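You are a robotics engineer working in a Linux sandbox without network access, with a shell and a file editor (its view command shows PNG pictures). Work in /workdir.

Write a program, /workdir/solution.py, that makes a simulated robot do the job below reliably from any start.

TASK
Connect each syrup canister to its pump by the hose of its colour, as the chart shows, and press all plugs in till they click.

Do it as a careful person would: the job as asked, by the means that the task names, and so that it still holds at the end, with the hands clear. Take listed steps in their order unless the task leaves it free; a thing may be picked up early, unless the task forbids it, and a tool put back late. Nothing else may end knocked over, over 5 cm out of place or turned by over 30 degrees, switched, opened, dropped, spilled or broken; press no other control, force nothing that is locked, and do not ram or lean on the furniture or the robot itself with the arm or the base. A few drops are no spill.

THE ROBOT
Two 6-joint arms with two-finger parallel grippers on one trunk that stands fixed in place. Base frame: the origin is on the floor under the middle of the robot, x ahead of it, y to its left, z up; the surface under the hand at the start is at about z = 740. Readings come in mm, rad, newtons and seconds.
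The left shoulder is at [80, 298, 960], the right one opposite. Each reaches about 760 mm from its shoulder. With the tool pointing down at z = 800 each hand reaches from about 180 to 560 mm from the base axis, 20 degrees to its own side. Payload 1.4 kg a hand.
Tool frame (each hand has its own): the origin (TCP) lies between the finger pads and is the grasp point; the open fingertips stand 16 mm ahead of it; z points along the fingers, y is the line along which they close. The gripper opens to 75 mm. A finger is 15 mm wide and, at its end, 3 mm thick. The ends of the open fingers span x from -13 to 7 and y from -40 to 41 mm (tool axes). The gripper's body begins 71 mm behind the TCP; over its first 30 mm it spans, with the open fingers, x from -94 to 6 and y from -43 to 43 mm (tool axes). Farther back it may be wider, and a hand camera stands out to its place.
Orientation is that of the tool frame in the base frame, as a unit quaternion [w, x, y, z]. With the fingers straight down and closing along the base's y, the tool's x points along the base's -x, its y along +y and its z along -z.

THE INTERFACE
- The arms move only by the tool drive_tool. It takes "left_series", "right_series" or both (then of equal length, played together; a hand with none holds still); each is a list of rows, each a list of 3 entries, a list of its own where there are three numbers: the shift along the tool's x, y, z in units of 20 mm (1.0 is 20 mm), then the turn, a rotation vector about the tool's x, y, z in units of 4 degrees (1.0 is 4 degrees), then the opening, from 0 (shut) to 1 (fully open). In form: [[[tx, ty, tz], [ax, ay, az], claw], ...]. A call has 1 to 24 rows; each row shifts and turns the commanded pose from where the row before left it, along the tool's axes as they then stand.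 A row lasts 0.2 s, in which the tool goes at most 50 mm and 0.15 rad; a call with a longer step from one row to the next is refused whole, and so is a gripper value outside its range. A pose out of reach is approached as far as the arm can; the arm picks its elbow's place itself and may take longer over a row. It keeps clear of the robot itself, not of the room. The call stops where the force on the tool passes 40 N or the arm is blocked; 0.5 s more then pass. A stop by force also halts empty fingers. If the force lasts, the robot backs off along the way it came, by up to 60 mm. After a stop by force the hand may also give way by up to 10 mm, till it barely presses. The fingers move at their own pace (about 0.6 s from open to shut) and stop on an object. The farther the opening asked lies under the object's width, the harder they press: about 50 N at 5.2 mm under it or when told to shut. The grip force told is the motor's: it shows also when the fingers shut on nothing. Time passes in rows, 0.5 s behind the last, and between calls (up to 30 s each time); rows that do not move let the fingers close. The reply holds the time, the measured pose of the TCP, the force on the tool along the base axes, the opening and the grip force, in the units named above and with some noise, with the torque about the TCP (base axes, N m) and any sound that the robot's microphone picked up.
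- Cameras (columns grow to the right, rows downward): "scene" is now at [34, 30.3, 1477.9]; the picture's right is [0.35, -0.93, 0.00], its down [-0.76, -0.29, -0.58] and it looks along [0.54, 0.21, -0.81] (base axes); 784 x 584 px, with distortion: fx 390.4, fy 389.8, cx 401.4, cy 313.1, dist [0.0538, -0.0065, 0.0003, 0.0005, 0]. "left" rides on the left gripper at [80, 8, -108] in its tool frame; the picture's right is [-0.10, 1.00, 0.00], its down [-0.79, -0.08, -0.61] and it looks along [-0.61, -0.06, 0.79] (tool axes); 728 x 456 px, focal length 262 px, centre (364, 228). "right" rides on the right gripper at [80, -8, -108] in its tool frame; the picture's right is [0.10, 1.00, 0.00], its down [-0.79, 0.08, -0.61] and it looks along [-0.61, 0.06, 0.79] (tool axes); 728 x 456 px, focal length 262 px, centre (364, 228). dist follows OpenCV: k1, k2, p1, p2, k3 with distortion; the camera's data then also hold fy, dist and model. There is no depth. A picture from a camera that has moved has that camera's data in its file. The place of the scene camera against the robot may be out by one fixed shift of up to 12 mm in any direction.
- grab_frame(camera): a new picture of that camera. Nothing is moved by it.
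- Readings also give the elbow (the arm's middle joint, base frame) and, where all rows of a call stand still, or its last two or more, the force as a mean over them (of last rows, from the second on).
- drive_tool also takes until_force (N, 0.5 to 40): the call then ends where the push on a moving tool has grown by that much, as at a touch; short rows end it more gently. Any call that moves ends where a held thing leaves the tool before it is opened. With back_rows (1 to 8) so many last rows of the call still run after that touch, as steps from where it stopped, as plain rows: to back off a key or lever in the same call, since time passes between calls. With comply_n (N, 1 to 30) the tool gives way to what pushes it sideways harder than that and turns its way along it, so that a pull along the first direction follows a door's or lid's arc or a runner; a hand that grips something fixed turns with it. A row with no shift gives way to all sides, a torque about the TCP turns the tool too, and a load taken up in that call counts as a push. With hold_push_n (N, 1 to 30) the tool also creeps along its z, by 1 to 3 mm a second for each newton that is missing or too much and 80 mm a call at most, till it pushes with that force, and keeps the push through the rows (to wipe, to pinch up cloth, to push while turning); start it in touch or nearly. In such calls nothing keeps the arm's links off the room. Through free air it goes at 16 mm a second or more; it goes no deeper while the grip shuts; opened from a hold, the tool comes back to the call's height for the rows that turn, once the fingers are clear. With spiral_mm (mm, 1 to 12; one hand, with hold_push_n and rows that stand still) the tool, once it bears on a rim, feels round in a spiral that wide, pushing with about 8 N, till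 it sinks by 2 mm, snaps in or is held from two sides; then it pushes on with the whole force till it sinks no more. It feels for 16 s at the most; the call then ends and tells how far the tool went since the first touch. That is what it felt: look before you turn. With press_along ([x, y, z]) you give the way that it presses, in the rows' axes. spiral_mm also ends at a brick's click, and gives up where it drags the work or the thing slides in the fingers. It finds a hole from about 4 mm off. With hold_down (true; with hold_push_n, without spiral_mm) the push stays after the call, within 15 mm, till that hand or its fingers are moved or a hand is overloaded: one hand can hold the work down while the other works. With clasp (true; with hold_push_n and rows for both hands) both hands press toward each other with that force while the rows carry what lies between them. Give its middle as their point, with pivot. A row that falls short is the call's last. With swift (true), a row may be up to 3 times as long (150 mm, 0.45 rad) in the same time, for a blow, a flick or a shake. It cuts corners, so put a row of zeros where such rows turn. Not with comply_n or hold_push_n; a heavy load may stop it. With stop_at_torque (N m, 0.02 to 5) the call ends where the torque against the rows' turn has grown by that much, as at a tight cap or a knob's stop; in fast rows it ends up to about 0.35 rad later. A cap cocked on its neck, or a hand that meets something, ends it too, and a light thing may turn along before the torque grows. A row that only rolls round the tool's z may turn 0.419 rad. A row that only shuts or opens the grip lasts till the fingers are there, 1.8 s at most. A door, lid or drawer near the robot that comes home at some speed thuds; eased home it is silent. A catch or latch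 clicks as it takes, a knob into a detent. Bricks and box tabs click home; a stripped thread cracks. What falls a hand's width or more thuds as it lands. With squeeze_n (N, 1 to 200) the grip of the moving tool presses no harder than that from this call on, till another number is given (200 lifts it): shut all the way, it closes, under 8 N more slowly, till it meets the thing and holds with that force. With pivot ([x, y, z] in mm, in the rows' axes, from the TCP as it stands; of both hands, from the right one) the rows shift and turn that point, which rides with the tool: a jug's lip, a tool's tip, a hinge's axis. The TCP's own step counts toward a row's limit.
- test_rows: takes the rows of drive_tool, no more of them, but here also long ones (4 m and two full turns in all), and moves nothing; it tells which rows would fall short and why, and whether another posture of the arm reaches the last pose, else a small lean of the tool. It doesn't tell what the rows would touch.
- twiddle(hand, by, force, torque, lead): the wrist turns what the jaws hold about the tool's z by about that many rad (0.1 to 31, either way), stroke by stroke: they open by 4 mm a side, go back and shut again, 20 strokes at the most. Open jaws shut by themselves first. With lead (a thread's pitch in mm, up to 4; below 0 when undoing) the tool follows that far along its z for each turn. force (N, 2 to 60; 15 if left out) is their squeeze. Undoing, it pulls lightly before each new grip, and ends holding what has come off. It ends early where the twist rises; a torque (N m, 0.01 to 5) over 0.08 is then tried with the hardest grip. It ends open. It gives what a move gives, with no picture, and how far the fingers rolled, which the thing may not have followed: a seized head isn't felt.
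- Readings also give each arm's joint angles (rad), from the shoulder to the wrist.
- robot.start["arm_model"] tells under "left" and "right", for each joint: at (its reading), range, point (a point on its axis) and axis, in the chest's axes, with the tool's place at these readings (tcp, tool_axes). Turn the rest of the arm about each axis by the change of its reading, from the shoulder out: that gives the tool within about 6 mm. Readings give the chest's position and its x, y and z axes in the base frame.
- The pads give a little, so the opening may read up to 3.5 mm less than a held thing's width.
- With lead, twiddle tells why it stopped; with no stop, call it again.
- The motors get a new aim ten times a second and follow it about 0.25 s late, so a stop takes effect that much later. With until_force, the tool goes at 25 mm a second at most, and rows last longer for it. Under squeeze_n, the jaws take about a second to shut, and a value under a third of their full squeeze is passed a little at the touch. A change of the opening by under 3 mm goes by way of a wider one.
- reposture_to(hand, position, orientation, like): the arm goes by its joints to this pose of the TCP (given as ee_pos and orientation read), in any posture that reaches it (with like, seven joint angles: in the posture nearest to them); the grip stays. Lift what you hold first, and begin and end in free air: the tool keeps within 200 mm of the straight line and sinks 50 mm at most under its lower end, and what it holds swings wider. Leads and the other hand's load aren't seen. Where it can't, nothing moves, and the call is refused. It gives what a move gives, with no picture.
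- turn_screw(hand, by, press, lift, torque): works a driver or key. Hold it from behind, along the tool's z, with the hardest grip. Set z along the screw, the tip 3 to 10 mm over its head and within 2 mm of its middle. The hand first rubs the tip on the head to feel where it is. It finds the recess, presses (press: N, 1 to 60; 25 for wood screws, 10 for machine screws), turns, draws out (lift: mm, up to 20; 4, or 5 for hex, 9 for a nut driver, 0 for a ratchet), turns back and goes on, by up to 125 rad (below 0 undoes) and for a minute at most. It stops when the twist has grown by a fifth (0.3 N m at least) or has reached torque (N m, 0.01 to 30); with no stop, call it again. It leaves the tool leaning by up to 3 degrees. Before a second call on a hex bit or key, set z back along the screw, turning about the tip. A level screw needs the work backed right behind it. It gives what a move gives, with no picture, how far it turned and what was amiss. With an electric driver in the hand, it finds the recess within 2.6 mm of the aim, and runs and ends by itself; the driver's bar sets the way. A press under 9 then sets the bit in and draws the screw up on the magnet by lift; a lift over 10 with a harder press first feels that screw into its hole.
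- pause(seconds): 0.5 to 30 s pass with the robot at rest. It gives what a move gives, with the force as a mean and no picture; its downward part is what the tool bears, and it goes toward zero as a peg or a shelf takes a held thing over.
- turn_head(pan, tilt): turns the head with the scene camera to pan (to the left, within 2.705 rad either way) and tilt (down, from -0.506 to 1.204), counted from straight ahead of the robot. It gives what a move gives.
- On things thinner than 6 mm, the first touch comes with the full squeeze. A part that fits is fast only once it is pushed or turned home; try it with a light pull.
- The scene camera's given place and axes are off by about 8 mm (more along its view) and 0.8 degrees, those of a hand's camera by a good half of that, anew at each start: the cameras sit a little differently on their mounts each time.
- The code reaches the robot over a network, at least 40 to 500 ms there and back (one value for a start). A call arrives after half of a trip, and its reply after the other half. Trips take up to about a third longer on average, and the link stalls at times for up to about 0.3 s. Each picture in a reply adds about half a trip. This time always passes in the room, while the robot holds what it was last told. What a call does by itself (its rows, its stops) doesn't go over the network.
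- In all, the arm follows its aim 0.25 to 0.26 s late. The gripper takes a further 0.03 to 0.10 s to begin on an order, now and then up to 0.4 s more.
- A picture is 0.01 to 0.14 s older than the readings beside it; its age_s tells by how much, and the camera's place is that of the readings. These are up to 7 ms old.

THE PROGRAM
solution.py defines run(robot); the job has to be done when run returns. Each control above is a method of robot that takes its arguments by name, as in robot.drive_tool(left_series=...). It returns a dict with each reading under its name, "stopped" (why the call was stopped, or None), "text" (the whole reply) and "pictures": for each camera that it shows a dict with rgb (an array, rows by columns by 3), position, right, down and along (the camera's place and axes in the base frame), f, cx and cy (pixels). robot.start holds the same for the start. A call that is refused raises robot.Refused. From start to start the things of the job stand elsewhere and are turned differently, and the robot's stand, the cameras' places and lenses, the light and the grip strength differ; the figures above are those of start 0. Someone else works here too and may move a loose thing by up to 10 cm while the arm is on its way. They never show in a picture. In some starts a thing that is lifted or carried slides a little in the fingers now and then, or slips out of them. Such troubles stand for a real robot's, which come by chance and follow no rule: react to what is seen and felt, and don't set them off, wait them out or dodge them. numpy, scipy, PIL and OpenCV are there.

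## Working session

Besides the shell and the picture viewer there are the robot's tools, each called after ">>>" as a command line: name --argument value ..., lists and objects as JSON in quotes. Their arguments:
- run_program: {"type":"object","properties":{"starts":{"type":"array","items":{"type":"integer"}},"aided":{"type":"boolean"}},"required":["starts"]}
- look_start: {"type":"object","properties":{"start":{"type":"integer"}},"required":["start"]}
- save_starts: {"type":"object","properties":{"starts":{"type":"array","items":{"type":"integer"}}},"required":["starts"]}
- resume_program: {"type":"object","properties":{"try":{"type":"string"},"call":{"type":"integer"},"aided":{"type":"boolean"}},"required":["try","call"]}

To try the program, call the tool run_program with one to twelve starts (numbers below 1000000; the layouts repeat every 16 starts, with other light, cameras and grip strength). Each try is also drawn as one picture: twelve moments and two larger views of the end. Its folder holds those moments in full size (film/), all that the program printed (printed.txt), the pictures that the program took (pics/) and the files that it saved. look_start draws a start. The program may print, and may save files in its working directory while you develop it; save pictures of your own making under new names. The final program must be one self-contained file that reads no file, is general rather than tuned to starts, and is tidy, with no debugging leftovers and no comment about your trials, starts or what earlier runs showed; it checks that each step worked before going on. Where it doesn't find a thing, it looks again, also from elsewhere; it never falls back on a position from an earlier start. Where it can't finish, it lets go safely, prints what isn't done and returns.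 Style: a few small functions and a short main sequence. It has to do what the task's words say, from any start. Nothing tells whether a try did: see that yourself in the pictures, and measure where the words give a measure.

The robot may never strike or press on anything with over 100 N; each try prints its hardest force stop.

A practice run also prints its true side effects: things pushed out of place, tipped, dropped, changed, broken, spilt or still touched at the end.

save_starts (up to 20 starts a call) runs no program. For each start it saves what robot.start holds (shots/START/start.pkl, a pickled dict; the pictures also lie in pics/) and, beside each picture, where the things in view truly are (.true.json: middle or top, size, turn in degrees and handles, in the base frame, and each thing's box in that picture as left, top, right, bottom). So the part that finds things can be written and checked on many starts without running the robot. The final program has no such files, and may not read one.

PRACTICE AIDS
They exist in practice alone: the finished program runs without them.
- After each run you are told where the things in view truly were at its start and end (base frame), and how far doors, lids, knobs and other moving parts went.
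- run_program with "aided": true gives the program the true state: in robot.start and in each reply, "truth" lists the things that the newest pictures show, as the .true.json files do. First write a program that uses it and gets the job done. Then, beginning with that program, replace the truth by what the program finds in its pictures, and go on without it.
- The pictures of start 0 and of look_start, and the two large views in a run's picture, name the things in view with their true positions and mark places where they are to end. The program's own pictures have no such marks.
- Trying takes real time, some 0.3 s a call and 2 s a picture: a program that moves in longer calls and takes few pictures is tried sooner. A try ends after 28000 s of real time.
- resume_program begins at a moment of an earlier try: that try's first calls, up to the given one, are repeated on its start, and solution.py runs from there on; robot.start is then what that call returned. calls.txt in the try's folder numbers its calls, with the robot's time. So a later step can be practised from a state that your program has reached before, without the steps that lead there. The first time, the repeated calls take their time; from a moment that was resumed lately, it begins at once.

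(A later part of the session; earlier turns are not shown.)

```bash
cd /workdir/dev; cat s4_planning.py s5_arm.py
```

```text
from s3_vision import *

# ---------------------------------------------------------------- planning

# The robot's own plate and the feet of its arms, as boxes in the base frame.
ROBOT = np.array([[[-250, -445, 790], [169, 445, 848]],
                  [[0, 248, 848], [122, 352, 1005]], [[0, -352, 848], [122, -248, 1005]]])
FINGER = np.array([[4, 2, 14, 2], [-7, 2, 14, 2], [0, 6, -14, 6], [-33, 6, -17, 6], [-46, 8, -32, 8], [-3, 10, -42, 9],
                   [-31, 10, -45, 9], [-59, 10, -48, 9], [-72, 11, -63, 10], [-6, 12, -66, 12], [-85, 12, -79, 12]], float)
HAND = np.array([[-8, 30, -85, 14], [-8, -30, -85, 14], [-80, 30, -85, 14], [-80, -30, -85, 14],
                 [-44, 0, -115, 42], [-44, 0, -166, 40], [40, 0, -104, 15], [80, 0, -108, 22]], float)
FINGER_CORNERS = np.array([[6, 0, 16], [-9, 0, 16]])
HELD_OPENING, FULL_DEPTH, HOVER = 12.0, 5.7, 45.0

# Angles between the fingers and the pin, each with what speaks against it.
INSERTING_ANGLES = [(np.radians(a), c) for a, c in ((55, 0), (60, 0.5), (50, 0.5), (65, 2), (44, 1.5))]
MOVING_ANGLES = [(np.radians(a), c) for a, c in ((90, 0), (75, 0), (105, 0), (60, 0.3), (120, 0.5),
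                                                  (-90, 0), (-75, 0), (-105, 0), (-60, 0.5), (-120, 0.5))]
TWISTS = sorted(((skew / 18) ** 2 + abs(roll) / 80, np.radians(skew), np.radians(roll))
                for skew in (0, 10, -10, 20, -20, 30, -30) for roll in (0, 13, -13, 25, -25, 50, -50, 80, -80, 115, -115, 150, -150))

Hold = namedtuple("Hold", "cost place held q opening")
Plan = namedtuple("Plan", "cost side plug angle grasp goal seats")
NO_HOLD, NO_PLAN = Hold(np.inf, *[None] * 4), Plan(np.inf, *[None] * 6)


def cheapest(options, default=None):
    return min((o for o in options if o and o[0] < np.inf), key=lambda o: o[0], default=default)


def plug_in_hand(angle, depth=FULL_DEPTH):
    """A held plug's frame in the tool's: z runs along the pin, and x across it to the fingertips, depth beyond."""
    pin = np.array([np.sin(angle), 0, np.cos(angle)])
    deep = np.sign(angle) * np.array([-pin[2], 0, pin[0]])
    return frame(pin, deep, pin * ((FINGER_CORNERS @ pin).max() - 3.2) + deep * ((FINGER_CORNERS @ deep).max() - depth))


def box_gaps(points, boxes):
    """How far each point is from the nearest box; negative inside."""
    beyond = np.maximum(boxes[:, 0] - points[:, None], points[:, None] - boxes[:, 1])
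    return (np.linalg.norm(np.maximum(beyond, 0), axis=2) + np.minimum(beyond.max(2), 0)).min(1)


class Room:
    """What stands and lies round the arms."""

    def __init__(self, calibration):
        self.calibration, self.linkage = calibration, calibration.linkage
        self.outline, self.chart, self.bars = None, CANISTERS, None
        self.hoses, self.seated, self.loose_ends, self.unsure, self.snagged = {}, {}, {}, set(), set()
        self.shunned, self.corrections = {side: [] for side in SIDES}, {colour: [] for colour in HUES}

    def map_out(self, scene):
        """Notes the table's edges and the chart's place; gives the chart's rows."""
        doser = self.calibration.doser
        self.outline, rows = find_table(scene, doser), chart_rows(scene, doser)
        self.chart, self.bars = chart_box(rows, doser, (-250, -250), (170, 72), 10), chart_box(rows, doser, (-73, -165), (73, 13), 10)
        return rows

    def sort_colours(self, shot):
        sort_colours(shot, self.calibration.doser, self.outline, self.bars)
        return shot

    def socket(self, number):
        return apply(self.calibration.doser, MARKS[number])

    def sockets_of(self, colour):
        return [number for number, own in self.seated.items() if own == colour]

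    def arches(self):
        """Points along the hoses that rise from sockets, to their other socket or to their loose end."""
        points = [[0, 0, -1e4]]
        for colour in HUES:
            ends = [self.socket(number) + 30 * UP for number in self.sockets_of(colour)]
            ends += [self.loose_ends[colour]] if len(ends) == 1 and colour in self.loose_ends else []
            for t in np.linspace(0, np.pi, 12) if len(ends) == 2 else []:
                rise = max(135 - 0.35 * np.linalg.norm(ends[0] - ends[1]), 40)
                points.append((ends[0] + ends[1]) / 2 + (ends[0] - ends[1]) / 2 * np.cos(t) + UP * rise * np.sin(t))
        return np.array(points)

    def thickets(self, carried=None):
        """Boxes in the doser's frame that hold whatever may rise from the sockets, but for the hose that is carried."""
        boxes = [HOUSING]
        for colour in set(self.seated.values()) - {carried}:
            ends = MARKS[self.sockets_of(colour)]
            low, high = ends.min(0), ends.max(0)
            if high[2] > 0:
                boxes.append([[-20, low[1] - 70, -1e3], [160, high[1] + 70, 155]])
            elif colour in self.loose_ends:
                line = np.linspace(low, apply(invert(self.calibration.doser), self.loose_ends[colour]), 10)[:7]
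                boxes += [[[x - 30, y - 30, -1e3], [x + 30, y + 30, z + 85]] for x, y, z in line]
            else:
                boxes.append([[-150, low[1] - 200, -1e3], [50, low[1] + 200, 85]])
        return np.array(boxes)

    def tangle(self, side, q, thickets):
        """How deep the arm gets among the hoses in a posture."""
        centres, radii, _ = self.balls(side, q, 40)
        return max(0, 15 - (box_gaps(apply(invert(self.calibration.doser), centres), thickets) - radii).min())

    def balls(self, side, q, opening):
        """Balls that fill the fingers, the hand and the forearm; the first four are the fingertips."""
        T, P, _ = self.linkage[side].chain(q)
        finger = FINGER + [0, opening / 2, 0, 0]
        hand = np.vstack([np.stack([finger, finger * [1, -1, 1, 1]], 1).reshape(-1, 4), HAND])
        wrist = apply(T, self.linkage[side].wrist)
        motor = wrist + 1.65 * (P[4] - wrist)
        rest = [motor, motor + 0.55 * (P[3] - wrist), P[3], (P[3] + P[2]) / 2]
        return np.vstack([apply(T, hand[:, :3]), *rest]), np.r_[hand[:, 3], 42, 42, 42, 38], P

    def refuses(self, side, q, opening, give=0.0):
        """Whether the robot would not go to the aim that brings about a posture, for it goes by its readings."""
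        aim = q - self.calibration.joint_error(side, q) + give
        centres, radii, _ = self.balls(side, aim, opening)
        return self.linkage[side].margin(aim) < 0 or (box_gaps(centres, ROBOT) - radii).min() < 4

    def strain(self, side, q, opening, wish=15.0, arches=None):
        """0 for a posture with room to spare, more for a tight one, and infinite for one that cannot be."""
        margin = self.linkage[side].margin(q)
        if margin < 0.04:
            return np.inf
        centres, radii, P = self.balls(side, q, opening)
        plugs = [MARKS[number] + [[-7, -7, 0], [7, 7, 32]] for number in self.seated]
        own = box_gaps(centres, ROBOT)
        gaps = np.minimum(own, box_gaps(apply(invert(self.calibration.doser), centres),
                                        np.array([HOUSING, CANISTERS, RACK, self.chart] + plugs)))
        gaps[:-2] = np.minimum(gaps[:-2], distances(centres[:-2], np.linspace(P[1], P[2], 6)).min(1) - 42)
        gaps, heights = gaps - radii, centres[:, 2] - radii - self.calibration.table
        if gaps[4:].min() < 2 or gaps.min() < -1 or heights.min() < -3.5:
            return np.inf
        if (margin < 0.12 or (own - radii).min() < 45) and self.refuses(side, q, opening):
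            return np.inf
        cost = 2 * max(0, 1 - margin / 0.3) ** 2 + (np.maximum(0, 1 - np.minimum(gaps, heights)[4:] / wish) ** 2).sum()
        cost += 3 * sum(abs(q - other).max() < 0.2 for other in self.shunned[side])
        if arches is not None:
            cost += 0.3 * np.clip(1 - (distances(centres, arches).min(1) - radii) / 30, 0, 2).sum()
        return cost

    def clutter(self, plug, colour):
        """How much other hoses and the table's edge speak against gripping a plug where it lies."""
        others = np.vstack([np.full((1, 3), 1e4)] + [p for c, p in self.hoses.items() if c != colour])
        along, _, aside = apply(invert(frame(np.cross(plug.pin, UP), plug.pin, plug.centre)), others).T
        nearest = np.hypot(np.maximum(abs(along + 8) - 16, 0), aside).min()
        return 8 * np.clip(1.5 - nearest / 16, 0, 1) + max(0, 2 - room_on_table(self.outline, plug.centre) / 25) ** 2

    def bend(self, plug, colour):
        """Whether a hose that lies free curves to the left (1) or to the right (-1) as seen from before its plug."""
        points = apply(invert(lying(plug)), self.hoses[colour])
        return -1 if points[np.linalg.norm(points, axis=1) < 130, 1].sum() > 0 else 1

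    def peril(self, point):
        """How much speaks against a hose's end at a point: the table's edge, and the robot's plate that hides it."""
        return max(0, 3 - room_on_table(self.outline, point) / 20) ** 2 + max(0, ROBOT[0, 1, 0] + 45 - point[0]) / 8

    def sweep(self, side, a, keys, b):
        """Postures that lead from a through the keys to b, with the TCP going straight from each to the next."""
        linkage, path = self.linkage[side], [a]
        keys = [linkage.key(a), *keys, linkage.key(b)]
        for u, v in zip(keys, keys[1:]):
            for key in np.linspace(u, v, int(max(np.linalg.norm((v - u)[:3]) / 35, abs(v - u)[3:].max() / 0.25)) + 2)[1:]:
                path.append(linkage.reach(path[-1], key))
                if path[-1] is None:
                    return None
        return path + [b]

    def rated(self, side, path, opening, cost=0.0, carried=None):
        """A path with its cost."""
        if path is None:
            return None
        thickets = self.thickets(carried)
        for q in path[1:-1]:
            cost += 0.15 + self.strain(side, q, opening, 45) / 3 + self.tangle(side, q, thickets) / (30 if carried else 8)
            if cost == np.inf:
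                return None
        return cost, path

    def route(self, side, a, b, opening):
        """A free way for the empty hand: direct, or up, round the arm's foot and down."""
        linkage = self.linkage[side]
        keys = np.linspace(linkage.key(a), linkage.key(b), 5)
        x, y = (keys[[0, -1], :2] - linkage.base[:2]).T
        bearings, radii = np.linspace(*np.arctan2(y, x), 5), np.linspace(*np.hypot(x, y), 5)
        paths = [list(np.linspace(a, b, int(abs(a - b).max() / 0.08) + 2))]
        for height, limits in itertools.product((130, 200, 270, 330), ((0, 1e3), (340, 480))):
            out = np.r_[radii[0], np.clip(radii[1:-1], *limits), radii[-1]]
            round_ = linkage.base[:2] + (out * [np.cos(bearings), np.sin(bearings)]).T
            paths.append(self.sweep(side, a, np.c_[round_, np.maximum(keys[:, 2], self.calibration.table + height), keys[:, 3:]], b))
        best = cheapest(self.rated(side, path, opening) for path in paths)


def hold(room, side, held, place, opening, cost=0.0, arches=None):
    """How the hand would hold a plug at a place; it must also be able to come down to it."""
    tool, linkage = place @ invert(held), room.linkage[side]
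    q = linkage.solve(tool)
    cost += room.strain(side, q, opening, arches=arches)
    for height, wider in ((HOVER, 12), (30, 6), (15, 0)):
        if cost < np.inf:
            cost += room.strain(side, linkage.solve(shifted(tool, height * UP)), opening + wider) / 5
    return Hold(cost, place, held, q, opening)


def hover_tool(hold_):
    return shifted(hold_.place @ invert(hold_.held), HOVER * UP)


def lying(plug, skew=0.0, roll=0.0):
    """The frame in which to grip a plug from above. Skew fingers squeeze it forward, so they take it farther ahead."""
    pin = turn(skew * UP) @ plug.pin
    return frame(pin, -UP, plug.centre + 6 * (pin - plug.pin) + 5 * abs(skew) * pin) @ pose(turn(roll * UP), np.zeros(3))


def plan_grasp(room, side, plug, angle):
    """The best way to take a plug. A hand that leans aside reaches less deep, for one finger meets the table first.
    Over a plug that stands, it opens wide to pass the hose."""
    on_top = box_gaps(apply(invert(room.calibration.doser), [plug.centre - 20 * UP]), HOUSING[None])[0] < 0
    best, height = NO_HOLD, max(plug.centre[2] - room.calibration.table - on_top * (DOSER_HEIGHT + 2.5), 4 if on_top else 6.5)
    for cost, skew, roll in TWISTS:
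        if cost >= best.cost:
            break
        place = lying(plug, skew, roll)
        depth = min(FULL_DEPTH, (height - 9 * abs(place[2, 1])) / max(-place[2, 0], 0.1))
        if depth > 2.8 and place[2, 0] < 0.35:
            for opening, more in [(40, 0), (22, 0.8)] if plug.pin[2] < -0.4 else [(22, 0)]:
                best = cheapest([best, hold(room, side, plug_in_hand(angle, depth), place, opening + 22 * abs(skew),
                                            cost + more + 0.4 * (FULL_DEPTH - depth) * (1 + FULL_DEPTH - depth))], best)
    return best


def plan_seat(room, side, socket, angle):
    """The best way to hold a plug in a socket, and to press it."""
    arches, ahead, held, linkage = room.arches(), room.calibration.doser[:3, 0], plug_in_hand(angle), room.linkage[side]
    seats = [hold(room, side, held, frame(-UP, turn(bearing * UP) @ ahead, room.socket(socket) + GRIP_FRONT * UP),
                  26, bearing ** 2 / 2, arches) for bearing in np.radians(np.arange(-105, 106, 15))]
    for seat in sorted((s for s in seats if s.cost < np.inf), key=lambda s: s.cost):
        if not any(room.refuses(side, seat.q, HELD_OPENING, linkage.give(seat.q, held, force)) for force in (10, 22)):
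            return seat
    return NO_HOLD


class Planner:
    """Plans how a plug of a colour gets into the first of its open sockets: straight away, or by way of a stage,
    which is a better place on the table. The anchor is the socket in which the hose's other end sits."""

    def __init__(self, room, colour, sockets):
        self.room, self.colour, self.doser = room, colour, room.calibration.doser
        self.socket, self.last = sockets[0], sockets[-1]
        self.anchor = next(map(room.socket, room.sockets_of(colour)), None)
        self.onward = Planner(room, colour, sockets[1:]) if sockets[1:] else None
        self.seat = functools.cache(lambda side, angle: plan_seat(room, side, self.socket, angle))

    def direct(self, plug, sides, angles=INSERTING_ANGLES):
        best = NO_PLAN
        for side, (angle, cost) in itertools.product(sides, angles):
            seat = self.seat(side, angle)
            if cost + seat.cost < best.cost:
                grasp = plan_grasp(self.room, side, plug, angle)
                plan = Plan(cost + seat.cost + grasp.cost, side, plug, angle, grasp, seat._replace(held=grasp.held), True)
                best = cheapest([best, plan], best)
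        return best

    def ease(self, plug):
        """The cost of taking a plug from a place to the socket, with 12 mm to spare toward the doser."""
        angle = INSERTING_ANGLES[0][0]
        place = shifted(lying(plug), 12 * self.doser[:3, 0])
        return min(hold(self.room, side, plug_in_hand(angle), place, 26, self.seat(side, angle).cost).cost for side in SIDES)

    def stages(self):
        """Places before the doser from which a plug is easily taken, best first."""
        stages, middle = [], 0 if self.anchor is None else apply(invert(self.doser), self.anchor)[1]
        for x, y, yaw in itertools.product((-110, -135, -160), np.arange(-330, 331, 30), np.radians(np.arange(90, 271, 22.5))):
            local = Plug(np.array([x, middle + y, 6.5 - DOSER_HEIGHT]), heading(yaw), 1)
            plug = Plug(apply(self.doser, local.centre), self.doser[:3, :3] @ local.pin, 1)
            if self.anchor is None:
                hose = local.centre - np.outer([90, 180, 270], local.pin)
                cost = 2 * (box_gaps(hose, np.array([HOUSING, CANISTERS])).min() < 30)
                cost += max(0, 2 - room_on_table(self.room.outline, apply(self.doser, hose[-1])) / 70) ** 2
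            else:
                out = (plug.centre - self.anchor) * [1, 1, 0]
                cost = ((np.linalg.norm(out) - 185) / 25) ** 2 + 8 * (1 - unit(out) @ plug.pin)
            if cost < 4:
                stages.append((cost + self.ease(plug) + self.room.clutter(plug, self.colour) / 2, plug))
        return sorted((s for s in stages if s[0] < np.inf), key=lambda s: s[0])

    def staging(self, side, plug, angle, grasp, cost=0.0, best=NO_PLAN):
        """The plan that lays a plug down at a stage, if it is better than the best so far."""
        for ease, stage in self.stages:
            if cost + grasp.cost + ease >= best.cost:
                break
            if np.linalg.norm(stage.centre - plug.centre) > 25 or stage.pin @ plug.pin < 0.9:
                goal = hold(self.room, side, grasp.held, lying(stage), 26)
                best = cheapest([best, Plan(cost + grasp.cost + ease + goal.cost, side, plug, angle, grasp, goal, False)], best)
        return best

    def best(self, plug, sides=SIDES):
        best = self.direct(plug, sides)
        for side, (angle, cost) in itertools.product(sides, MOVING_ANGLES + INSERTING_ANGLES[2::2]):
            if 5.5 + cost < best.cost:
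                best = self.staging(side, plug, angle, plan_grasp(self.room, side, plug, angle), 5 + cost, best)
        return best

    def revised(self, plan, plug):
        """The plan for a plug that is now known better; it keeps its angle if that still does."""
        same = self.direct(plug, [plan.side], [a for a in INSERTING_ANGLES if plan.seats and a[0] == plan.angle])
        return same if same.cost < plan.cost + 0.5 else self.best(plug, [plan.side])

    def pulling(self, socket):
        """The plan that takes a plug out of a socket and lays it down."""
        best, plug = NO_PLAN, Plug(self.room.socket(socket) + GRIP_FRONT * UP, -UP, 1)
        for side, (angle, cost) in itertools.product(SIDES, INSERTING_ANGLES):
            best = self.staging(side, plug, angle, plan_seat(self.room, side, socket, angle), cost, best)
        return best

    def landings(self, bend):
        """Where the loose end may come down when the first plug is seated, each with its cost: on the side to which
        the hose curves. Its spring then takes that end outward, till it stands on its pin."""
        room, socket, options = self.room, self.room.socket(self.socket) * [1, 1, 0] + (self.room.calibration.table + 15) * UP, []
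        for x, y in ((-115, 190), (-130, 170), (-145, 150), (-160, 130), (-175, 110)):
            outs = [self.doser[:3, :3] @ heading(bend * (np.arctan2(y + 50, x + 35) + stray)) for stray in (-0.3, -0.1, 0.1)]
            costs = [min(self.onward.ease(Plug(socket + 262 * out, unit(out - UP), 1)), 8) + room.peril(socket + 262 * out) for out in outs]
            options.append((np.mean(costs), socket + self.doser[:3, :3] @ [x, bend * y, 0], -bend * self.doser[:3, 1]))
        return options

    def outlook(self, plug):
        """The cost of the second end, if this plug is the first."""
        return min(cost for cost, _, _ in self.landings(self.room.bend(plug, self.colour))) if self.onward else 0

    def trails(self, plan, a, b, bend):
        """Ways that lift a loose hose clear of the table and lay it out behind the held plug."""
        linkage, table, place = self.room.linkage[plan.side], self.room.calibration.table, plan.goal.place
        start, end = linkage.key(a), linkage.key(b)
        x, y, _ = apply(invert(self.doser), start[:3])
        front, pin = apply(self.doser, [min(x, -150), y, 0]), (linkage.tool(a) @ plan.grasp.held)[:3, 2]
        landings = self.landings(bend) if plan.seats else [(c, apply(place, -s * UP), place[:3, 2]) for c, s in ((0, 230), (2, 160))]
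        for (cost, spot, way), height, share in itertools.product(landings, (280, 240, 200), (1, 0.6)):
            keys = [linkage.key_for(frame(direction, -UP, np.r_[point[:2], table + height]) @ invert(plan.grasp.held))
                    for direction, point in ((pin + 0.8 * way, front), (share * way + (1 - share) * pin, spot + 100 * way))]
            over = linkage.reach(b, keys[1])
            if over is not None:
                short = np.linalg.norm(linkage.key(over)[:3] - keys[1][:3])
                astray = 1 - unit((linkage.tool(over) @ plan.grasp.held)[:3, 2] * [1, 1, 0]) @ way
                over_hand = max(0, -unit(spot - place[:3, 3]) @ place[:3, 0] - 0.7)
                halfway = (keys[1] + end) / 2
                if plan.seats:
                    halfway[:2] += 0.2 * (keys[1] - end)[:2]
                halfway[2] = max(halfway[2] - 30, end[2] + 30)
                yield cost + (280 - height) / 20 + 3 * astray + short / 15 + 8 * over_hand, keys + [halfway]

    def swings(self, plan, a, b):
        """Ways that do not stretch a hose whose other end is connected."""
        start, end = (self.room.linkage[plan.side].key(q) for q in (a, b))
        for pull, height in itertools.product((0.15, 0.35, 0.5), (215, 235) if plan.seats else (80, 130, 180)):
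            keys = np.array([start, end])
            keys[0, :2] += pull * (self.anchor - start[:3])[:2]
            keys[:, 2] = np.maximum(keys[:, 2], min(start[2] + 20, self.room.calibration.table + 215))
            keys[:, 2] = np.maximum(keys[:, 2], self.room.calibration.table + height)
            yield max(0, distances(keys[:, :3], self.anchor[None] + 30 * UP).max() - 215) / 10, keys

    def unhook(self, side, a):
        """A way that draws a hose up from between the canisters, where it may be caught, and brings it forward."""
        linkage, over = self.room.linkage[side], self.room.socket(self.last)
        start, front = linkage.key(a), over - 240 * self.doser[:3, 0]
        for height, bearing in itertools.product(self.room.calibration.table + np.array([430, 390, 350]), (0, -0.6, 0.6)):
            tool = frame(turn(bearing * UP) @ (over - linkage.base) * [1, 1, 0] - 200 * UP, -UP, np.r_[over[:2], height])
            keys = [start + [0, 0, 150, 0, 0, 0], linkage.key_for(tool), linkage.key_for(pose(tool[:3, :3], np.r_[front[:2], height]))]
            end = linkage.reach(a, keys[-1])
            if end is not None and self.room.rated(side, self.room.sweep(side, a, keys[:-1], end), HELD_OPENING):
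                return self.room.sweep(side, a, keys[:-1], end)
        return [a]

    def carry(self, plan, a, bend):
        """The way of the held plug from the posture a to the hover over its goal."""
        b = self.room.linkage[plan.side].solve(hover_tool(plan.goal))
        best = np.inf, None, None
        for cost, keys in sorted(self.trails(plan, a, b, bend) if self.anchor is None else self.swings(plan, a, b), key=lambda o: o[0]):
            if 2 * cost + 5 < best[0]:
                rated = self.room.rated(plan.side, self.room.sweep(plan.side, a, keys, b), HELD_OPENING, 2 * cost, self.colour)
                best = cheapest([best, rated and (*rated, keys)], best)
        log('landing', bend, best[1] and (best[2][-2][:3] - plan.goal.place[:3, 3]).round(), round(best[0], 1))  #dev
        return best[1]
from s4_planning import *

# ---------------------------------------------------------------- moving an arm

class Arm:
    """One arm. Postures are true joint angles; aims and readings are those that its motors know."""

    def __init__(self, robot, side, room):
        self.robot, self.side, self.room = robot, side, room
        self.linkage, self.calibration = room.linkage[side], room.calibration
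        self.play, self.heard, self.claw = 0.0, "", 75.0
        self.note(robot.start)
        self.aim = self.reading

    def note(self, reply):
        self.reply, self.opening = reply, reply[self.side + "_opening"]
        R = Rotation.from_quat(np.roll(reply[self.side + "_orientation"], -1)).as_matrix()
        self.reading = self.linkage.solve(pose(R, reply[self.side + "_ee_pos"]))
        heard = "".join(line for line in reply["text"].splitlines() if line.startswith("heard"))
        self.heard += heard
        if "pop" in heard:
            self.room.unsure.update(list(self.room.seated)[-1:])

    def error(self, q):
        return self.calibration.joint_error(self.side, q, self.play)

    @property
    def q(self):
        return self.reading + self.error(self.reading)

    @property
    def tool(self):
        return self.linkage.tool(self.q)

    def solve(self, tool):
        q = self.linkage.solve(tool)
        if self.linkage.margin(q) < -0.05:
            raise Trouble(f"the {self.side} arm cannot reach that pose")
        return q

    def drive(self, aims, pace=40.0):
        """Leads the motors through aims, with rows of at most pace mm."""
        aims = np.array([self.aim, *aims])
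        steps = np.array([gap(self.linkage.tool(a), self.linkage.tool(b)) + (abs(a - b).max(),) for a, b in zip(aims, aims[1:])])
        effort = np.cumsum(np.r_[0, (steps / [pace, 0.125, 0.18]).max(1) + 1e-6])
        ticks = np.linspace(0, effort[-1], int(effort[-1]) + 2)
        aims = np.column_stack([np.interp(ticks, effort, column) for column in aims.T])
        for first in range(0, len(aims) - 1, 24):
            self.send(aims[first:first + 25])

    def send(self, aims):
        poses = [self.linkage.tool(q) for q in aims]
        moves = [invert(A) @ B for A, B in zip(poses, poses[1:])]
        rows = [[list(D[:3, 3] / 20), list(np.degrees(turn_vector(D[:3, :3])) / 4), self.claw / 75] for D in moves]
        try:
            self.note(self.robot.drive_tool(**{self.side + "_series": rows}))
        except self.robot.Refused as refusal:
            raise Trouble(f"a move of the {self.side} arm was refused: {refusal}")
        swing = [d for d in aims[-1, 0] - aims[:, 0] if abs(d) > 0.004]
        self.aim, self.play = aims[-1], -np.radians(0.1) * np.sign(swing[-1]) if swing else self.play
        amiss = [line for line in self.reply["text"].splitlines() if "out of reach" in line or "leant on" in line]
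        if self.reply["stopped"] or amiss:
            self.give_up(f"the {self.side} arm was stopped: {self.reply['stopped'] or amiss[0]}")

    def give_up(self, reason):
        """Makes the pose that the arm has got to its commanded one, shuns it from now on, and reports the trouble."""
        self.aim, reply = self.reading, self.reply
        self.room.shunned[self.side].append(self.q)
        try:
            self.note(self.robot.reposture_to(hand=self.side, position=reply[self.side + "_ee_pos"],
                                              orientation=reply[self.side + "_orientation"], like=reply[self.side + "_joint angles"]))
        except self.robot.Refused:
            pass
        raise Trouble(reason)

    def follow(self, path, pace=40.0):
        """Moves through postures in free air."""
        if path is None:
            raise Trouble(f"the {self.side} arm finds no free way")
        self.drive([q - self.error(q) for q in path], pace)
        miss, twist = gap(self.tool, self.linkage.tool(path[-1]))
        if miss > 22 or twist > 0.15:
            log('SHORT', self.reading, self.aim, self.reply[self.side + '_ft_force'], self.reply[self.side + '_joint angles'])  #dev
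            self.give_up(f"the {self.side} arm fell {miss:.0f} mm short")

    def travel(self, q, claw):
        self.claw = claw
        self.follow(self.room.route(self.side, self.q, q, min(claw, 50)))

    def shift(self, *steps, pace=15.0):
        """Moves the hand by one shift after the other, turning it only where the wrist's range demands that."""
        path, key = [self.q], self.linkage.key(self.q)
        for step in steps:
            for part in np.linspace(0, 1, int(np.linalg.norm(step) / 20) + 2)[1:]:
                q = self.linkage.reach(path[-1], key + np.r_[part * step, 0, 0, 0])
                path += [q] if self.linkage.margin(q) > 0 else []
            key[:3] += step
        self.follow(path, pace)

    def settle(self, q, point):
        """Works against the joints' friction till a point of the tool is where it would be in the posture q."""
        for _ in range(4):
            if np.linalg.norm(self.linkage.jacobian(q, point) @ (q - self.q)) > 0.9:
                self.drive([self.aim + np.clip(q - self.q, -0.03, 0.03)])

    def grip(self, claw):
        if claw != self.claw:
            self.claw = claw
            self.drive([self.aim])

    def look(self):
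        shot = Shot(self.side, self.robot.grab_frame(camera=self.side)["pictures"][self.side], self.play)
        self.calibration.place(shot)
        return shot

    def way_back(self, tool):
        """The shift that draws the hand back along its fingers, from under the hoses, as far as there is room."""
        shifts = [-length * tool[:3, 2] for length in (80, 50, 25)]
        return next((s for s in shifts if self.room.strain(self.side, self.linkage.solve(shifted(tool, s)), 26) < np.inf), 15 * UP)

    def back_off(self):
        self.grip(max(self.claw, 26))
        self.shift(self.way_back(self.tool), 35 * UP)

    def park(self):
        """Lets go, and takes the hand back, up and aside, out of the scene camera's view."""
        out = 1 if self.side == "left" else -1
        q = self.solve(frame(-UP, [0, -out, 0], [110, 560 * out, 1010]))
        for move in 4 * [self.back_off, lambda: self.travel(q, self.claw)]:
            try:
                if abs(q - self.q).max() > 0.1:
                    move()
            except Trouble as trouble:
                print(trouble)
```

```bash
cd /workdir/dev; sed -n 1,290p s6_job.py
```

```text
from s5_arm import *

# ---------------------------------------------------------------- the steps of the job

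MOST_STEPS = 50


def calibration_views(arm):
    """Roomy postures in which the hand's camera sees the doser's marks, with what these would tell."""
    calibration, random, views = arm.calibration, np.random.default_rng(0), []
    lens = Shot(arm.side, arm.robot.start["pictures"][arm.side])
    for _ in range(4000):
        bearing, pitch, roll = random.uniform([-1.3, -1.1, -1.2], [1.3, 0.5, 1.2])
        R = turn(bearing * UP) @ turn([0, pitch, 0]) @ turn(roll * np.cos(pitch) ** 2 * UP) @ np.diag([-1, 1, -1])
        tool = pose(R, calibration.doser[:3, 3] + random.uniform([-170, -300, 50], [100, 300, 230]))
        q = arm.linkage.solve(tool)
        if arm.linkage.margin(q) < 0.15:
            continue
        T = tool @ calibration.mount[arm.side]
        marks = calibration.facing(T)
        pixels = lens.project(apply(calibration.doser, MARKS[marks]), T)
        across, down = abs(pixels[:, 0] - lens.centre[0]), pixels[:, 1] - lens.centre[1]
        marks = marks[lens.inside(pixels, 20) & ((down < -40) | (across > 210) | ((across < 50) & (down < 70)))]
        if len(marks) >= 6 and arm.room.strain(arm.side, q, 75, 50) == 0:
            J = lens.sensitivity(apply(calibration.doser, MARKS[marks]), T).reshape(-1, 6)
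            known = np.linalg.inv(calibration.SHAKE + np.linalg.inv(J.T @ J / calibration.PIXEL ** 2 + 1e-3 * np.eye(6)))
            G = calibration.camera(arm.side, T)[1]
            views.append((q, len(marks) >= 10 and {0, 5} <= set(marks % 6), G, known))
        if len(views) == 120:
            break
    return views


def calibrate(arm):
    """Looks at the doser from the postures that tell most about the arm's errors."""
    calibration, views, shots, learnt = arm.calibration, calibration_views(arm), [], 0

    def worth(view):
        q, whole, G, known = view
        gain = np.linalg.slogdet(np.eye(6) + known @ G @ calibration.covariance @ G.T)[1]
        return gain - 0.3 * abs(q - arm.q).max() + 100 * (whole and not learnt)

    while learnt < 7 and len(shots) < 14 and views:
        q = views.pop(int(np.argmax([worth(view) for view in views])))[0]
        try:
            arm.travel(q, 75)
        except Trouble as trouble:
            log('calibrate', trouble)  #dev
            continue
        shots.append(arm.look())
        learnt += calibration.learn(shots[-1])
        log('view', arm.side, q, len(shots[-1].marks))  #dev
    if learnt < 4:
        raise Trouble(f"the {arm.side} hand's camera does not find the doser")
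    calibration.learn_fingertips(arm.side, shots)


def viewpoints(arm, point, depths, turns=()):
    """Postures in which the hand's camera has a point in the clear part of its picture, each with the camera's pose."""
    mount, upright = arm.calibration.mount[arm.side], frame(-UP, arm.linkage.base - point, 0)
    turns = [*turns] + [upright @ pose(turn([0, pitch, 0]) @ turn(roll * UP), 0)
                        for pitch in (-0.4, 0, 0.4) for roll in (-1, -0.5, 0, 0.5, 1)]
    for T, aside, ahead, depth in itertools.product(turns, (-120, 0, 120), (-25, -60, -90), depths):
        tool = pose(T[:3, :3], point - T[:3, :3] @ apply(mount, [aside, ahead, depth]))
        q = arm.linkage.solve(tool)
        if arm.linkage.margin(q) > 0.1:
            yield q, tool @ mount


def best_view(arm, options, then=None):
    """The cheapest of these postures, with its strain, that a free way leads to, and from it on to another; or None."""
    room, thickets, rated = arm.room, arm.room.thickets(), []
    for cost, q in sorted(options, key=lambda o: o[0]):
        if len(rated) < 8 or cost < rated[7][0]:
            cost += room.strain(arm.side, q, 40, 35) + room.tangle(arm.side, q, thickets) / 15
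            rated = sorted(rated + [(cost, q)], key=lambda o: o[0])
    for cost, q in rated[:8]:
        if cost < np.inf and room.route(arm.side, arm.q, q, 40) and (then is None or room.route(arm.side, q, then, 40)):
            return q
    return None


def look_at(arms, points, depths):
    """A picture in which the points show as large as can be, taken by the nearest hand that can do that."""
    for arm in sorted(arms, key=lambda a: np.linalg.norm(points.mean(0) - a.linkage.base)):
        options = []
        for q, T in viewpoints(arm, points.mean(0), depths):
            across, down, depth = apply(invert(T), points).T
            if (abs(across) < 1.1 * depth).all() and (abs(down / depth + 0.4) < 0.33).all():
                options.append((-900 * min((T[2, 3] - points[:, 2]) / np.linalg.norm(points - T[:3, 3], axis=1) / depth), q))
        q = best_view(arm, options)
        if q is not None:
            arm.travel(q, 40)
            shot = arm.look()
            arm.calibration.learn(shot)
            arm.park()
            return shot
    raise Trouble("no hand finds a place to look from")


def side_view(arm, plan):
    """A roomy posture from which the hand's camera sees the plug well aside of how it will see it from the hover."""
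    centre, pin, hover, options = plan.plug.centre, plan.plug.pin, hover_tool(plan.grasp), []
    usual = unit(np.cross(pin, (hover @ arm.calibration.mount[arm.side])[:3, 3] - centre))
    for q, T in viewpoints(arm, centre, (175, 230), [hover]):
        sight = T[:3, 3] - centre
        parallax = np.linalg.norm(np.cross(usual, unit(np.cross(pin, sight))))
        if parallax > 0.4 and abs(unit(sight) @ pin) < 0.75:
            line = apply(invert(arm.calibration.doser), np.linspace(T[:3, 3], centre, 30))
            hidden = box_gaps(line, np.array([HOUSING, CANISTERS])).min() < 6
            options.append((5 * hidden + np.linalg.norm(sight) / 80 - 2 * min(parallax, 0.65) + abs(q - plan.grasp.q).max() / 2, q))
    q = best_view(arm, options, arm.solve(hover))
    return arm.solve(hover) if q is None else q


def loose_plugs(room, shot, colour, near=None):
    return find_plugs(shot, colour, room.calibration.doser, room.sockets_of(colour), near)


def plug_near(room, shot, colour, expected):
    """The likeliest plug within 150 mm of a place, or None."""
    options = [(np.linalg.norm(p.centre - expected) - 150 * p.quality, p) for p in loose_plugs(room, shot, colour, expected)
               if np.linalg.norm(p.centre - expected) < 150]
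    return cheapest(options, (0, None))[1]


def fit_to_both(shots, colour, plugs, table):
    """The plug that fits two pictures best, given how it looks in each."""
    guesses = [p for p in plugs if p] + ([triangulate(shots, plugs)] if all(plugs) else [])
    fits = [fit_plug(shots, colour, guess, table) for guess in guesses if -10 < guess.centre[2] - table < 200]
    return max(fits, key=lambda p: p.quality, default=Plug(None, None, 0))


def examine(arm, planner, plan, scene):
    """Looks at the plug from aside and from above; gives the plan for it as it truly lies, with the hand over it."""
    room, colour, table, expected = arm.room, planner.colour, arm.calibration.table, plan.plug.centre
    arm.travel(side_view(arm, plan), plan.grasp.opening + 12)
    aside = room.sort_colours(arm.look())
    first = plug_near(room, aside, colour, expected)
    plug = fit_to_both([scene, aside], colour, [plan.plug, first], table)
    log('side view', first, plug, shot=aside, plug=plug)  #dev
    plug = plug if plug.quality > 0.6 else first
    for hovered in range(4):
        if plug is None or plug.quality < 0.45:
            room.corrections[colour].append((expected, None))
            raise Trouble(f"no {colour} plug lies where one was expected")
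        room.loose_ends[colour] = plug.centre
        plan = planner.revised(plan, plug)
        log('revised', plan)  #dev
        if plan.cost == np.inf:
            break
        miss, twist = gap(hover_tool(plan.grasp), arm.tool)
        if hovered and miss < 15 and twist < 0.3:
            return plan
        arm.travel(arm.solve(hover_tool(plan.grasp)), plan.grasp.opening + 12)
        above = room.sort_colours(arm.look())
        plug = fit_plug([aside, above], colour, plug, table)
        if plug.quality < 0.72:
            other = fit_to_both([aside, above], colour, [first, plug_near(room, above, colour, plan.plug.centre)], table)
            plug = max(plug, other, key=lambda p: p.quality)
        log('top view', plug, shot=above, plug=plug)  #dev
    room.corrections[colour].append((expected, plug))
    raise Trouble(f"the {arm.side} hand cannot take the {colour} plug as it lies")


def holds_plug(arm):
    return arm.claw == 0 and HELD_OPENING - 2 < arm.opening < HELD_OPENING + 2.5


def check_grip(arm):
    if not holds_plug(arm):
        raise Trouble(f"the {arm.side} hand does not hold a plug: its opening is {arm.opening:.1f} mm")


def pick_up(arm, grasp):
    """Takes a plug; gives its frame in the tool's, as the fingers have come to lie."""
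    tool, middle = grasp.place @ invert(grasp.held), grasp.held[:3, 3]
    near, low = (arm.solve(shifted(tool, height * UP)) for height in (9, -1.5))

    def too_high():
        return apply(arm.tool, middle)[2] - grasp.place[2, 3]

    arm.claw = grasp.opening
    arm.follow([arm.solve(shifted(tool, 30 * UP)), near], 15)
    arm.settle(near, middle)
    arm.drive([arm.aim + low - near], 6)
    for _ in range(3):
        if too_high() > 1.2:
            arm.drive([arm.aim + 0.8 * (low - arm.q)], 6)
    log('down', (arm.tool @ grasp.held)[:3, 3] - grasp.place[:3, 3])  #dev
    if too_high() > 4.5 + (grasp.opening - HELD_OPENING) / 2 * abs(grasp.place[2, 1]):
        arm.give_up("something lies in the way of the fingers")
    arm.grip(0)
    log('shut', arm.opening, (arm.tool @ grasp.held)[:3, 3] - grasp.place[:3, 3])  #dev
    if not holds_plug(arm):
        arm.give_up(f"the {arm.side} hand has missed the plug")
    held = shifted(grasp.held, (apply(invert(arm.tool), grasp.place[:3, 3]) - middle) * [1, 0, 1])
    arm.shift(HOVER * UP)
    check_grip(arm)
    return held


def grip_in_socket(arm, grasp):
    """Grips a plug that stands in a socket, coming from behind."""
    tool = grasp.place @ invert(grasp.held)
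    arm.travel(arm.solve(shifted(tool, arm.way_back(tool) + 20 * UP)), 34)
    arm.follow([arm.solve(shifted(tool, -20 * tool[:3, 2])), grasp.q], 10)
    arm.settle(grasp.q, grasp.held[:3, 3])
    arm.grip(0)
    log('gripped', arm.opening)  #dev
    check_grip(arm)


def draw_up(arm, held):
    """Pulls the held plug up from a socket, no harder than that takes."""
    tool, q = arm.tool, arm.q
    above = arm.solve(shifted(tool, 25 * UP))
    for force in (0, 6, 10, 14, 18):
        arm.drive([above - arm.error(above) - arm.linkage.give(q, held, force)], 12)
        log('pull', force, (arm.tool @ held)[2, 3] - (tool @ held)[2, 3], arm.opening, arm.reply[arm.side + '_ft_force'])  #dev
        check_grip(arm)
        if (arm.tool @ held)[2, 3] > (tool @ held)[2, 3] + 15:
            return arm.follow([arm.solve(shifted(tool, HOVER * UP))])
    arm.give_up("the plug does not come out of its socket")


def carry(arm, planner, plan, bend=0):
    """Takes the held plug to the hover over its goal. If it is lost on the way, its hose may be caught."""
    try:
        if planner.colour in arm.room.snagged and planner.anchor is None:
            arm.follow(planner.unhook(arm.side, arm.q), 15)
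        arm.follow(planner.carry(plan, arm.q, bend), 28)
        check_grip(arm)
    except Trouble:
        if not holds_plug(arm):
            arm.room.snagged.add(planner.colour)
        raise
    arm.room.snagged.discard(planner.colour)


def lay_down(arm, planner, plan):
    if plan.cost == np.inf:
        raise Trouble("there is no place to lay the plug down")
    carry(arm, planner, plan)
    arm.follow([arm.solve(shifted(plan.goal.place @ invert(plan.goal.held), height * UP)) for height in (25, 1)], 12)
    arm.grip(28)


class Insertion:
    """Feels for a socket with the pin of the held plug, and presses the plug home. Places are counted from the
    socket's rim: ahead of the hand, aside, and down."""

    SPOTS = np.mgrid[-9:13:0.5, -7:7.1:0.5].reshape(2, -1).T
    FUNNEL = 2.2

    def __init__(self, arm, colour, socket, plan):
        shot = arm.look()
        arm.calibration.learn(shot)
        farther = protrusion(shot, colour, shot.correction @ arm.tool @ plan.goal.held)
        self.arm, self.angle, self.give, self.entry = arm, plan.angle, np.zeros(6), None
        self.held = plan.goal.held @ pose(np.eye(3), farther * UP)
        self.place = invert(shot.correction) @ pose(plan.goal.place[:3, :3], arm.room.socket(socket) + GRIP_FRONT * UP)
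        log('hover', shot.marks, self.place[:3, 3] - plan.goal.place[:3, 3], farther, shot=shot, held=self.held, tool=arm.tool)  #dev

    def posture(self, spot, depth):
        """The posture with the pin's tip at a place."""
        return self.arm.solve(self.place @ pose(np.eye(3), [*spot, depth - PIN_LENGTH]) @ invert(self.held))

    def where(self):
        """The place of the pin's tip; the links bend under the push."""
        bend = self.arm.calibration.x[Calibration.SAG[self.arm.side]] * STIFFNESS * self.give
        tool = self.arm.linkage.tool(self.arm.q - bend)
        return apply(invert(self.place) @ tool @ self.held, PIN_LENGTH * UP)

    def press(self, spot, depths, force, lag=0.0):
        """Moves the pin through the depths, and leans on it at the last."""
        postures = [self.posture(spot, depth) for depth in depths]
        self.give = self.arm.linkage.give(postures[-1], self.held, force)
        aims = [q - self.arm.error(q) + lag for q in postures]
        self.arm.drive(aims[:-1] + [aims[-1] + self.give], 6 if len(depths) > 1 else 15)
        log('press', force, self.where(), self.arm.reply[self.arm.side + '_ft_force'], self.clicked)  #dev
        check_grip(self.arm)

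    @property
    def clicked(self):
        return self.arm.heard.rfind("snap") > self.arm.heard.rfind("pop")

    @property
    def tipped(self):
        """Whether the hand has wandered since the pin went in, as it does when the plug turns over in the fingers."""
```

```bash
cd /workdir/dev; sed -n 291,560p s6_job.py
```

```text
        return np.linalg.norm(self.where()[:2] - self.entry) > 4.8

    def probe(self, spot):
        """Whether the pin goes in at a spot. It comes down slowly, so that the joints lag evenly."""
        arm, (*here, depth) = self.arm, self.where()
        self.give = np.zeros(6)
        arm.follow([self.posture(here, min(depth, -12)), self.posture(spot, -19)], 15)
        arm.follow([self.posture(spot, -7)], 5)
        log('probe', spot, self.where())  #dev
        self.press(spot, (2, 9), 5, arm.aim - arm.reading)
        self.entry = self.where()[:2]
        if 2.2 < self.where()[2] < 5.5 and not self.clicked:
            self.press(self.entry, [12], 9)
        return self.clicked or self.where()[2] > 3.4

    def find(self):
        """Probes where the socket most likely is, given where the pin has met the rim so far."""
        chance = (1 + (((self.SPOTS - [1.5, 0]) / [3, 1.8]) ** 2).sum(1)) ** -1.6
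        drift, self.arm.heard = np.zeros(2), ""
        for _ in range(16):
            spot = self.SPOTS[(np.exp(-(distances(self.SPOTS, self.SPOTS) / self.FUNNEL) ** 4) @ chance).argmax()]
            if self.probe(spot - drift):
                return
            met = self.where()[:2]
            drift = np.clip(drift + 0.6 * (met - spot), -3, 3)
            chance *= 1 - 0.85 * np.exp(-(np.linalg.norm(self.SPOTS - met, axis=1) / self.FUNNEL) ** 4)
        self.arm.give_up("the pin does not find the socket")

    def regrip(self):
        """Lets the plug stand in the socket, and grips it anew, upright and a little higher."""
        spot = np.maximum(self.where()[:2] / 2, [0.5, -np.inf])
        self.held = plug_in_hand(self.angle)
        self.arm.grip(24)
        self.arm.follow([self.posture(spot, -8), self.posture(spot, 6.5)], 8)
        self.arm.settle(self.posture(spot, 6.5), self.held[:3, 3])
        self.arm.grip(0)
        self.entry = self.where()[:2]
        log('regrip', self.where(), self.arm.opening)  #dev
        check_grip(self.arm)

    def press_home(self):
        """Presses harder and harder till the plug clicks. One that sticks is gripped anew."""
        for strongest in (19, 22, 22):
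            spot = self.where()[:2]
            for force in (9, 11, 13, 16, 19, 22):
                if force <= strongest and not (self.clicked or self.tipped):
                    self.press(spot, [PIN_LENGTH + 3], force)
            stands, self.give = self.where()[2] > 6.5 and not self.tipped, np.zeros(6)
            self.arm.drive([self.arm.reading], 25)
            if self.clicked or not stands:
                break
            self.regrip()
        if not self.clicked:
            self.arm.give_up("the plug does not click")


class Job:
    def __init__(self, robot):
        self.robot, self.calibration = robot, Calibration(robot.start)
        self.room = Room(self.calibration)
        self.arms = {side: Arm(robot, side, self.room) for side in SIDES}
        self.wanted, self.colour = {}, None
        self.failures, self.misses = dict.fromkeys(HUES, 0), dict.fromkeys(HUES, 0)

    def clear_hands(self):
        for arm in self.arms.values():
            arm.park()

    def scene(self):
        """A scene picture with both hands out of the way."""
        self.clear_hands()
        shot = Shot("scene", self.robot.grab_frame(camera="scene")["pictures"]["scene"])
        self.calibration.place(shot)
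        return shot

    def find_things(self):
        """Finds the doser, the chart and the table, and turns the head if they are not all in view."""
        pan, tilt = self.robot.start["head pan, tilt"]
        for more_pan, more_tilt in ((0, -0.15), (0.35, 0), (-0.35, 0), (0, 0.15), (0, 0)):
            try:
                shot = self.scene()
                self.calibration.begin(find_doser(shot))
                self.calibration.learn(shot)
                return self.room.map_out(shot)
            except Trouble as trouble:
                print(trouble)
                self.robot.turn_head(pan=pan + more_pan, tilt=min(tilt + more_tilt, 1.2))
        raise Trouble("the doser and its chart are not found")

    def calibrate_arms(self):
        for arm in self.arms.values():
            calibrate(arm)
            arm.park()

    def read_chart(self):
        """Pairs the chart's numbers with those at the pumps and its names with those on the lids, by their looks."""
        digits, names = np.zeros((6, 6)), np.zeros((6, 6))
        for depths in ((115, 135, 160), (150, 175), (190,)):
            scene = self.scene()
            rows = self.room.map_out(scene)
            digits += compare_digits(scene, rows, self.calibration.doser)
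            for lids in ([0, 1, 2], [3, 4, 5]):
                close_up = look_at(self.arms.values(), apply(self.calibration.doser, LID_NAMES[lids]), depths)
                names[:, lids] += compare_names(scene, rows, self.calibration.doser, close_up, lids)
            (pumps, lead), (canisters, other_lead) = pair_up(digits), pair_up(names)
            log('chart', list(rows), pumps, canisters, lead, other_lead, np.diag(names), cal=self.calibration.x.copy(), outline=self.room.outline)  #dev
            if min(lead, other_lead) > 0.08:
                self.wanted = {colour: (int(pump), 6 + int(canister)) for colour, pump, canister in zip(rows, pumps, canisters)}
                return
        raise Trouble("the chart cannot be read")

    def survey(self):
        """A scene picture, from which the places of the hoses are noted, and the sockets that have come empty."""
        room = self.room
        shot = room.sort_colours(self.scene())
        spots = dark_spots(shot.rgb)
        for colour, cover in shot.colours.items():
            room.hoses[colour] = shot.on_plane(np.argwhere(cover > 0.5)[:, ::-1], self.calibration.table + 3)
        for socket, colour in list(room.seated.items()):
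            if not stands_in(shot, colour, room.socket(socket), spots):
                print(f"a {colour} plug has come out of its socket")
                del room.seated[socket]
                room.unsure.clear()
        self.calibration.covered, room.loose_ends = list(room.seated), {}
        log('survey', room.seated, room.unsure, shot=shot)  #dev
        return shot

    def pictures(self, scene):
        """The scene picture, and then those that the hands take at both ends of the doser."""
        yield scene
        for y in (250, -250):
            try:
                yield self.room.sort_colours(look_at(self.arms.values(), apply(self.calibration.doser, [[-70, y, -DOSER_HEIGHT]]), [260]))
            except Trouble as trouble:
                print(trouble)
                self.clear_hands()

    def unfinished(self):
        return [c for c, sockets in self.wanted.items() if any(s not in self.room.seated or s in self.room.unsure for s in sockets)]

    def planner(self, colour):
        return Planner(self.room, colour, [socket for socket in self.wanted[colour] if socket not in self.room.seated])

    def reluctance(self, colour, scene):
        """A hose that is begun comes first, then one that lies on top, and one that goes to a middle canister."""
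        if self.room.sockets_of(colour):
            return 4 * self.failures[colour] - 30
        return 4 * self.failures[colour] + 5 * lies_under(scene, colour) + abs(self.wanted[colour][1] - 8.5)

    def choose(self, shot, queue):
        """The planner and the plan for the loose plug in a picture that is best taken next."""
        best = np.inf, None, NO_PLAN
        for reluctance, colour in queue:
            if reluctance + 1 < best[0] and len(self.room.sockets_of(colour)) < 2:
                planner, corrections = self.planner(colour), self.room.corrections[colour][::-1]
                for plug in loose_plugs(self.room, shot, colour):
                    plug = next((better for at, better in corrections if np.linalg.norm(at - plug.centre) < 15), plug)
                    if plug:
                        plan, doubt = planner.best(plug), 30 * max(0, 0.8 - plug.quality)
                        cost = reluctance + plan.cost + doubt + self.room.clutter(plug, colour) + planner.outlook(plug)
                        log('candidate', colour, plug, plan, round(self.room.clutter(plug, colour), 1), round(planner.outlook(plug), 1))  #dev
                        best = cheapest([best, (cost, planner, plan)], best)
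        return best[1:]

    def bring(self, planner, plan, shot):
        """Takes a loose plug to its socket and presses it in, or moves it to a stage."""
        arm, room, self.colour = self.arms[plan.side], self.room, planner.colour
        self.robot.colour = planner.colour  #dev
        log('CHOSEN', planner.colour, planner.socket, plan)  #dev
        bend, room.loose_ends = room.bend(plan.plug, self.colour), {self.colour: plan.plug.centre}
        plan = examine(arm, planner, plan, shot)
        room.loose_ends, room.corrections[self.colour] = {}, []
        plan = plan._replace(goal=plan.goal._replace(held=pick_up(arm, plan.grasp)))
        if not plan.seats:
            return lay_down(arm, planner, plan)
        try:
            carry(arm, planner, plan, bend)
            self.insert(arm, planner.socket, plan)
        except Trouble as trouble:
            if not holds_plug(arm):
                raise
            print(trouble)
            self.put_away(arm, planner, plan, planner.socket)
            raise Trouble(f"the {self.colour} plug is laid down again")

    def insert(self, arm, socket, plan):
        """Finds the socket and presses the plug in; till it has clicked, it counts as unsure."""
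        insertion = Insertion(arm, self.colour, socket, plan)
        insertion.find()
        self.room.seated[socket] = self.colour
        self.room.unsure.add(socket)
        insertion.press_home()
        self.room.unsure.discard(socket)
        self.misses[self.colour] = 0
        log('SEATED', self.colour, socket)  #dev

    def put_away(self, arm, planner, plan, socket):
        """Draws the held plug up from a socket and lays it down at a stage."""
        draw_up(arm, plan.grasp.held)
        self.room.seated.pop(socket, None)
        self.room.unsure.discard(socket)
        lay_down(arm, planner, planner.staging(arm.side, plan.plug, plan.angle, plan.grasp))

    def unplug(self, socket):
        """Takes a plug out again, to lay its hose out anew."""
        del self.room.seated[socket]
        planner = self.planner(self.colour)
        plan = planner.pulling(socket)
        self.room.seated[socket] = self.colour
        log('UNPLUG', self.colour, socket, plan)  #dev
        if plan.cost == np.inf:
            raise Trouble(f"no hand can take the {self.colour} plug out")
        grip_in_socket(self.arms[plan.side], plan.grasp)
        self.put_away(self.arms[plan.side], planner, plan, socket)
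        self.failures[self.colour] += 1

    def step(self, scene):
        """Brings on the hose that is next in turn. One whose second end cannot be had is begun anew."""
        queue = sorted((self.reluctance(colour, scene), colour) for colour in self.unfinished())
        self.colour = queue[0][1]
        self.robot.colour = self.colour  #dev
        plugged = self.room.sockets_of(self.colour)
        unsure = [socket for socket in plugged if socket in self.room.unsure]
        if not unsure and not (plugged and self.misses[self.colour] >= 3):
            for shot in self.pictures(scene):
                planner, plan = self.choose(shot, queue[:1] if plugged else queue)
                if planner:
                    return self.bring(planner, plan, shot)
            self.room.snagged.add(self.colour)
        self.room.corrections[self.colour] = []
        if not plugged:
            raise Trouble("no loose plug is seen within reach")
        self.unplug((unsure or plugged)[0])

    def connect_all(self):
        for _ in range(MOST_STEPS):
            scene = self.survey()
            if not self.unfinished():
                return
            try:
                self.step(scene)
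            except (Trouble, ValueError) as trouble:
                print(trouble)
                self.failures[self.colour] += 1
                self.misses[self.colour] += 1

    def report(self):
        missing = self.unfinished() if self.wanted else list(HUES)
        print("not connected: " + ", ".join(missing) if missing else "all six hoses are connected, and all plugs have clicked")


def run(robot):
    robot = Spy(robot)  #dev
    job = Job(robot)
    try:
        job.find_things()
        job.calibrate_arms()
        job.read_chart()
        job.connect_all()
    except Trouble as trouble:
        print(trouble)
    job.clear_hands()
    job.report()
```

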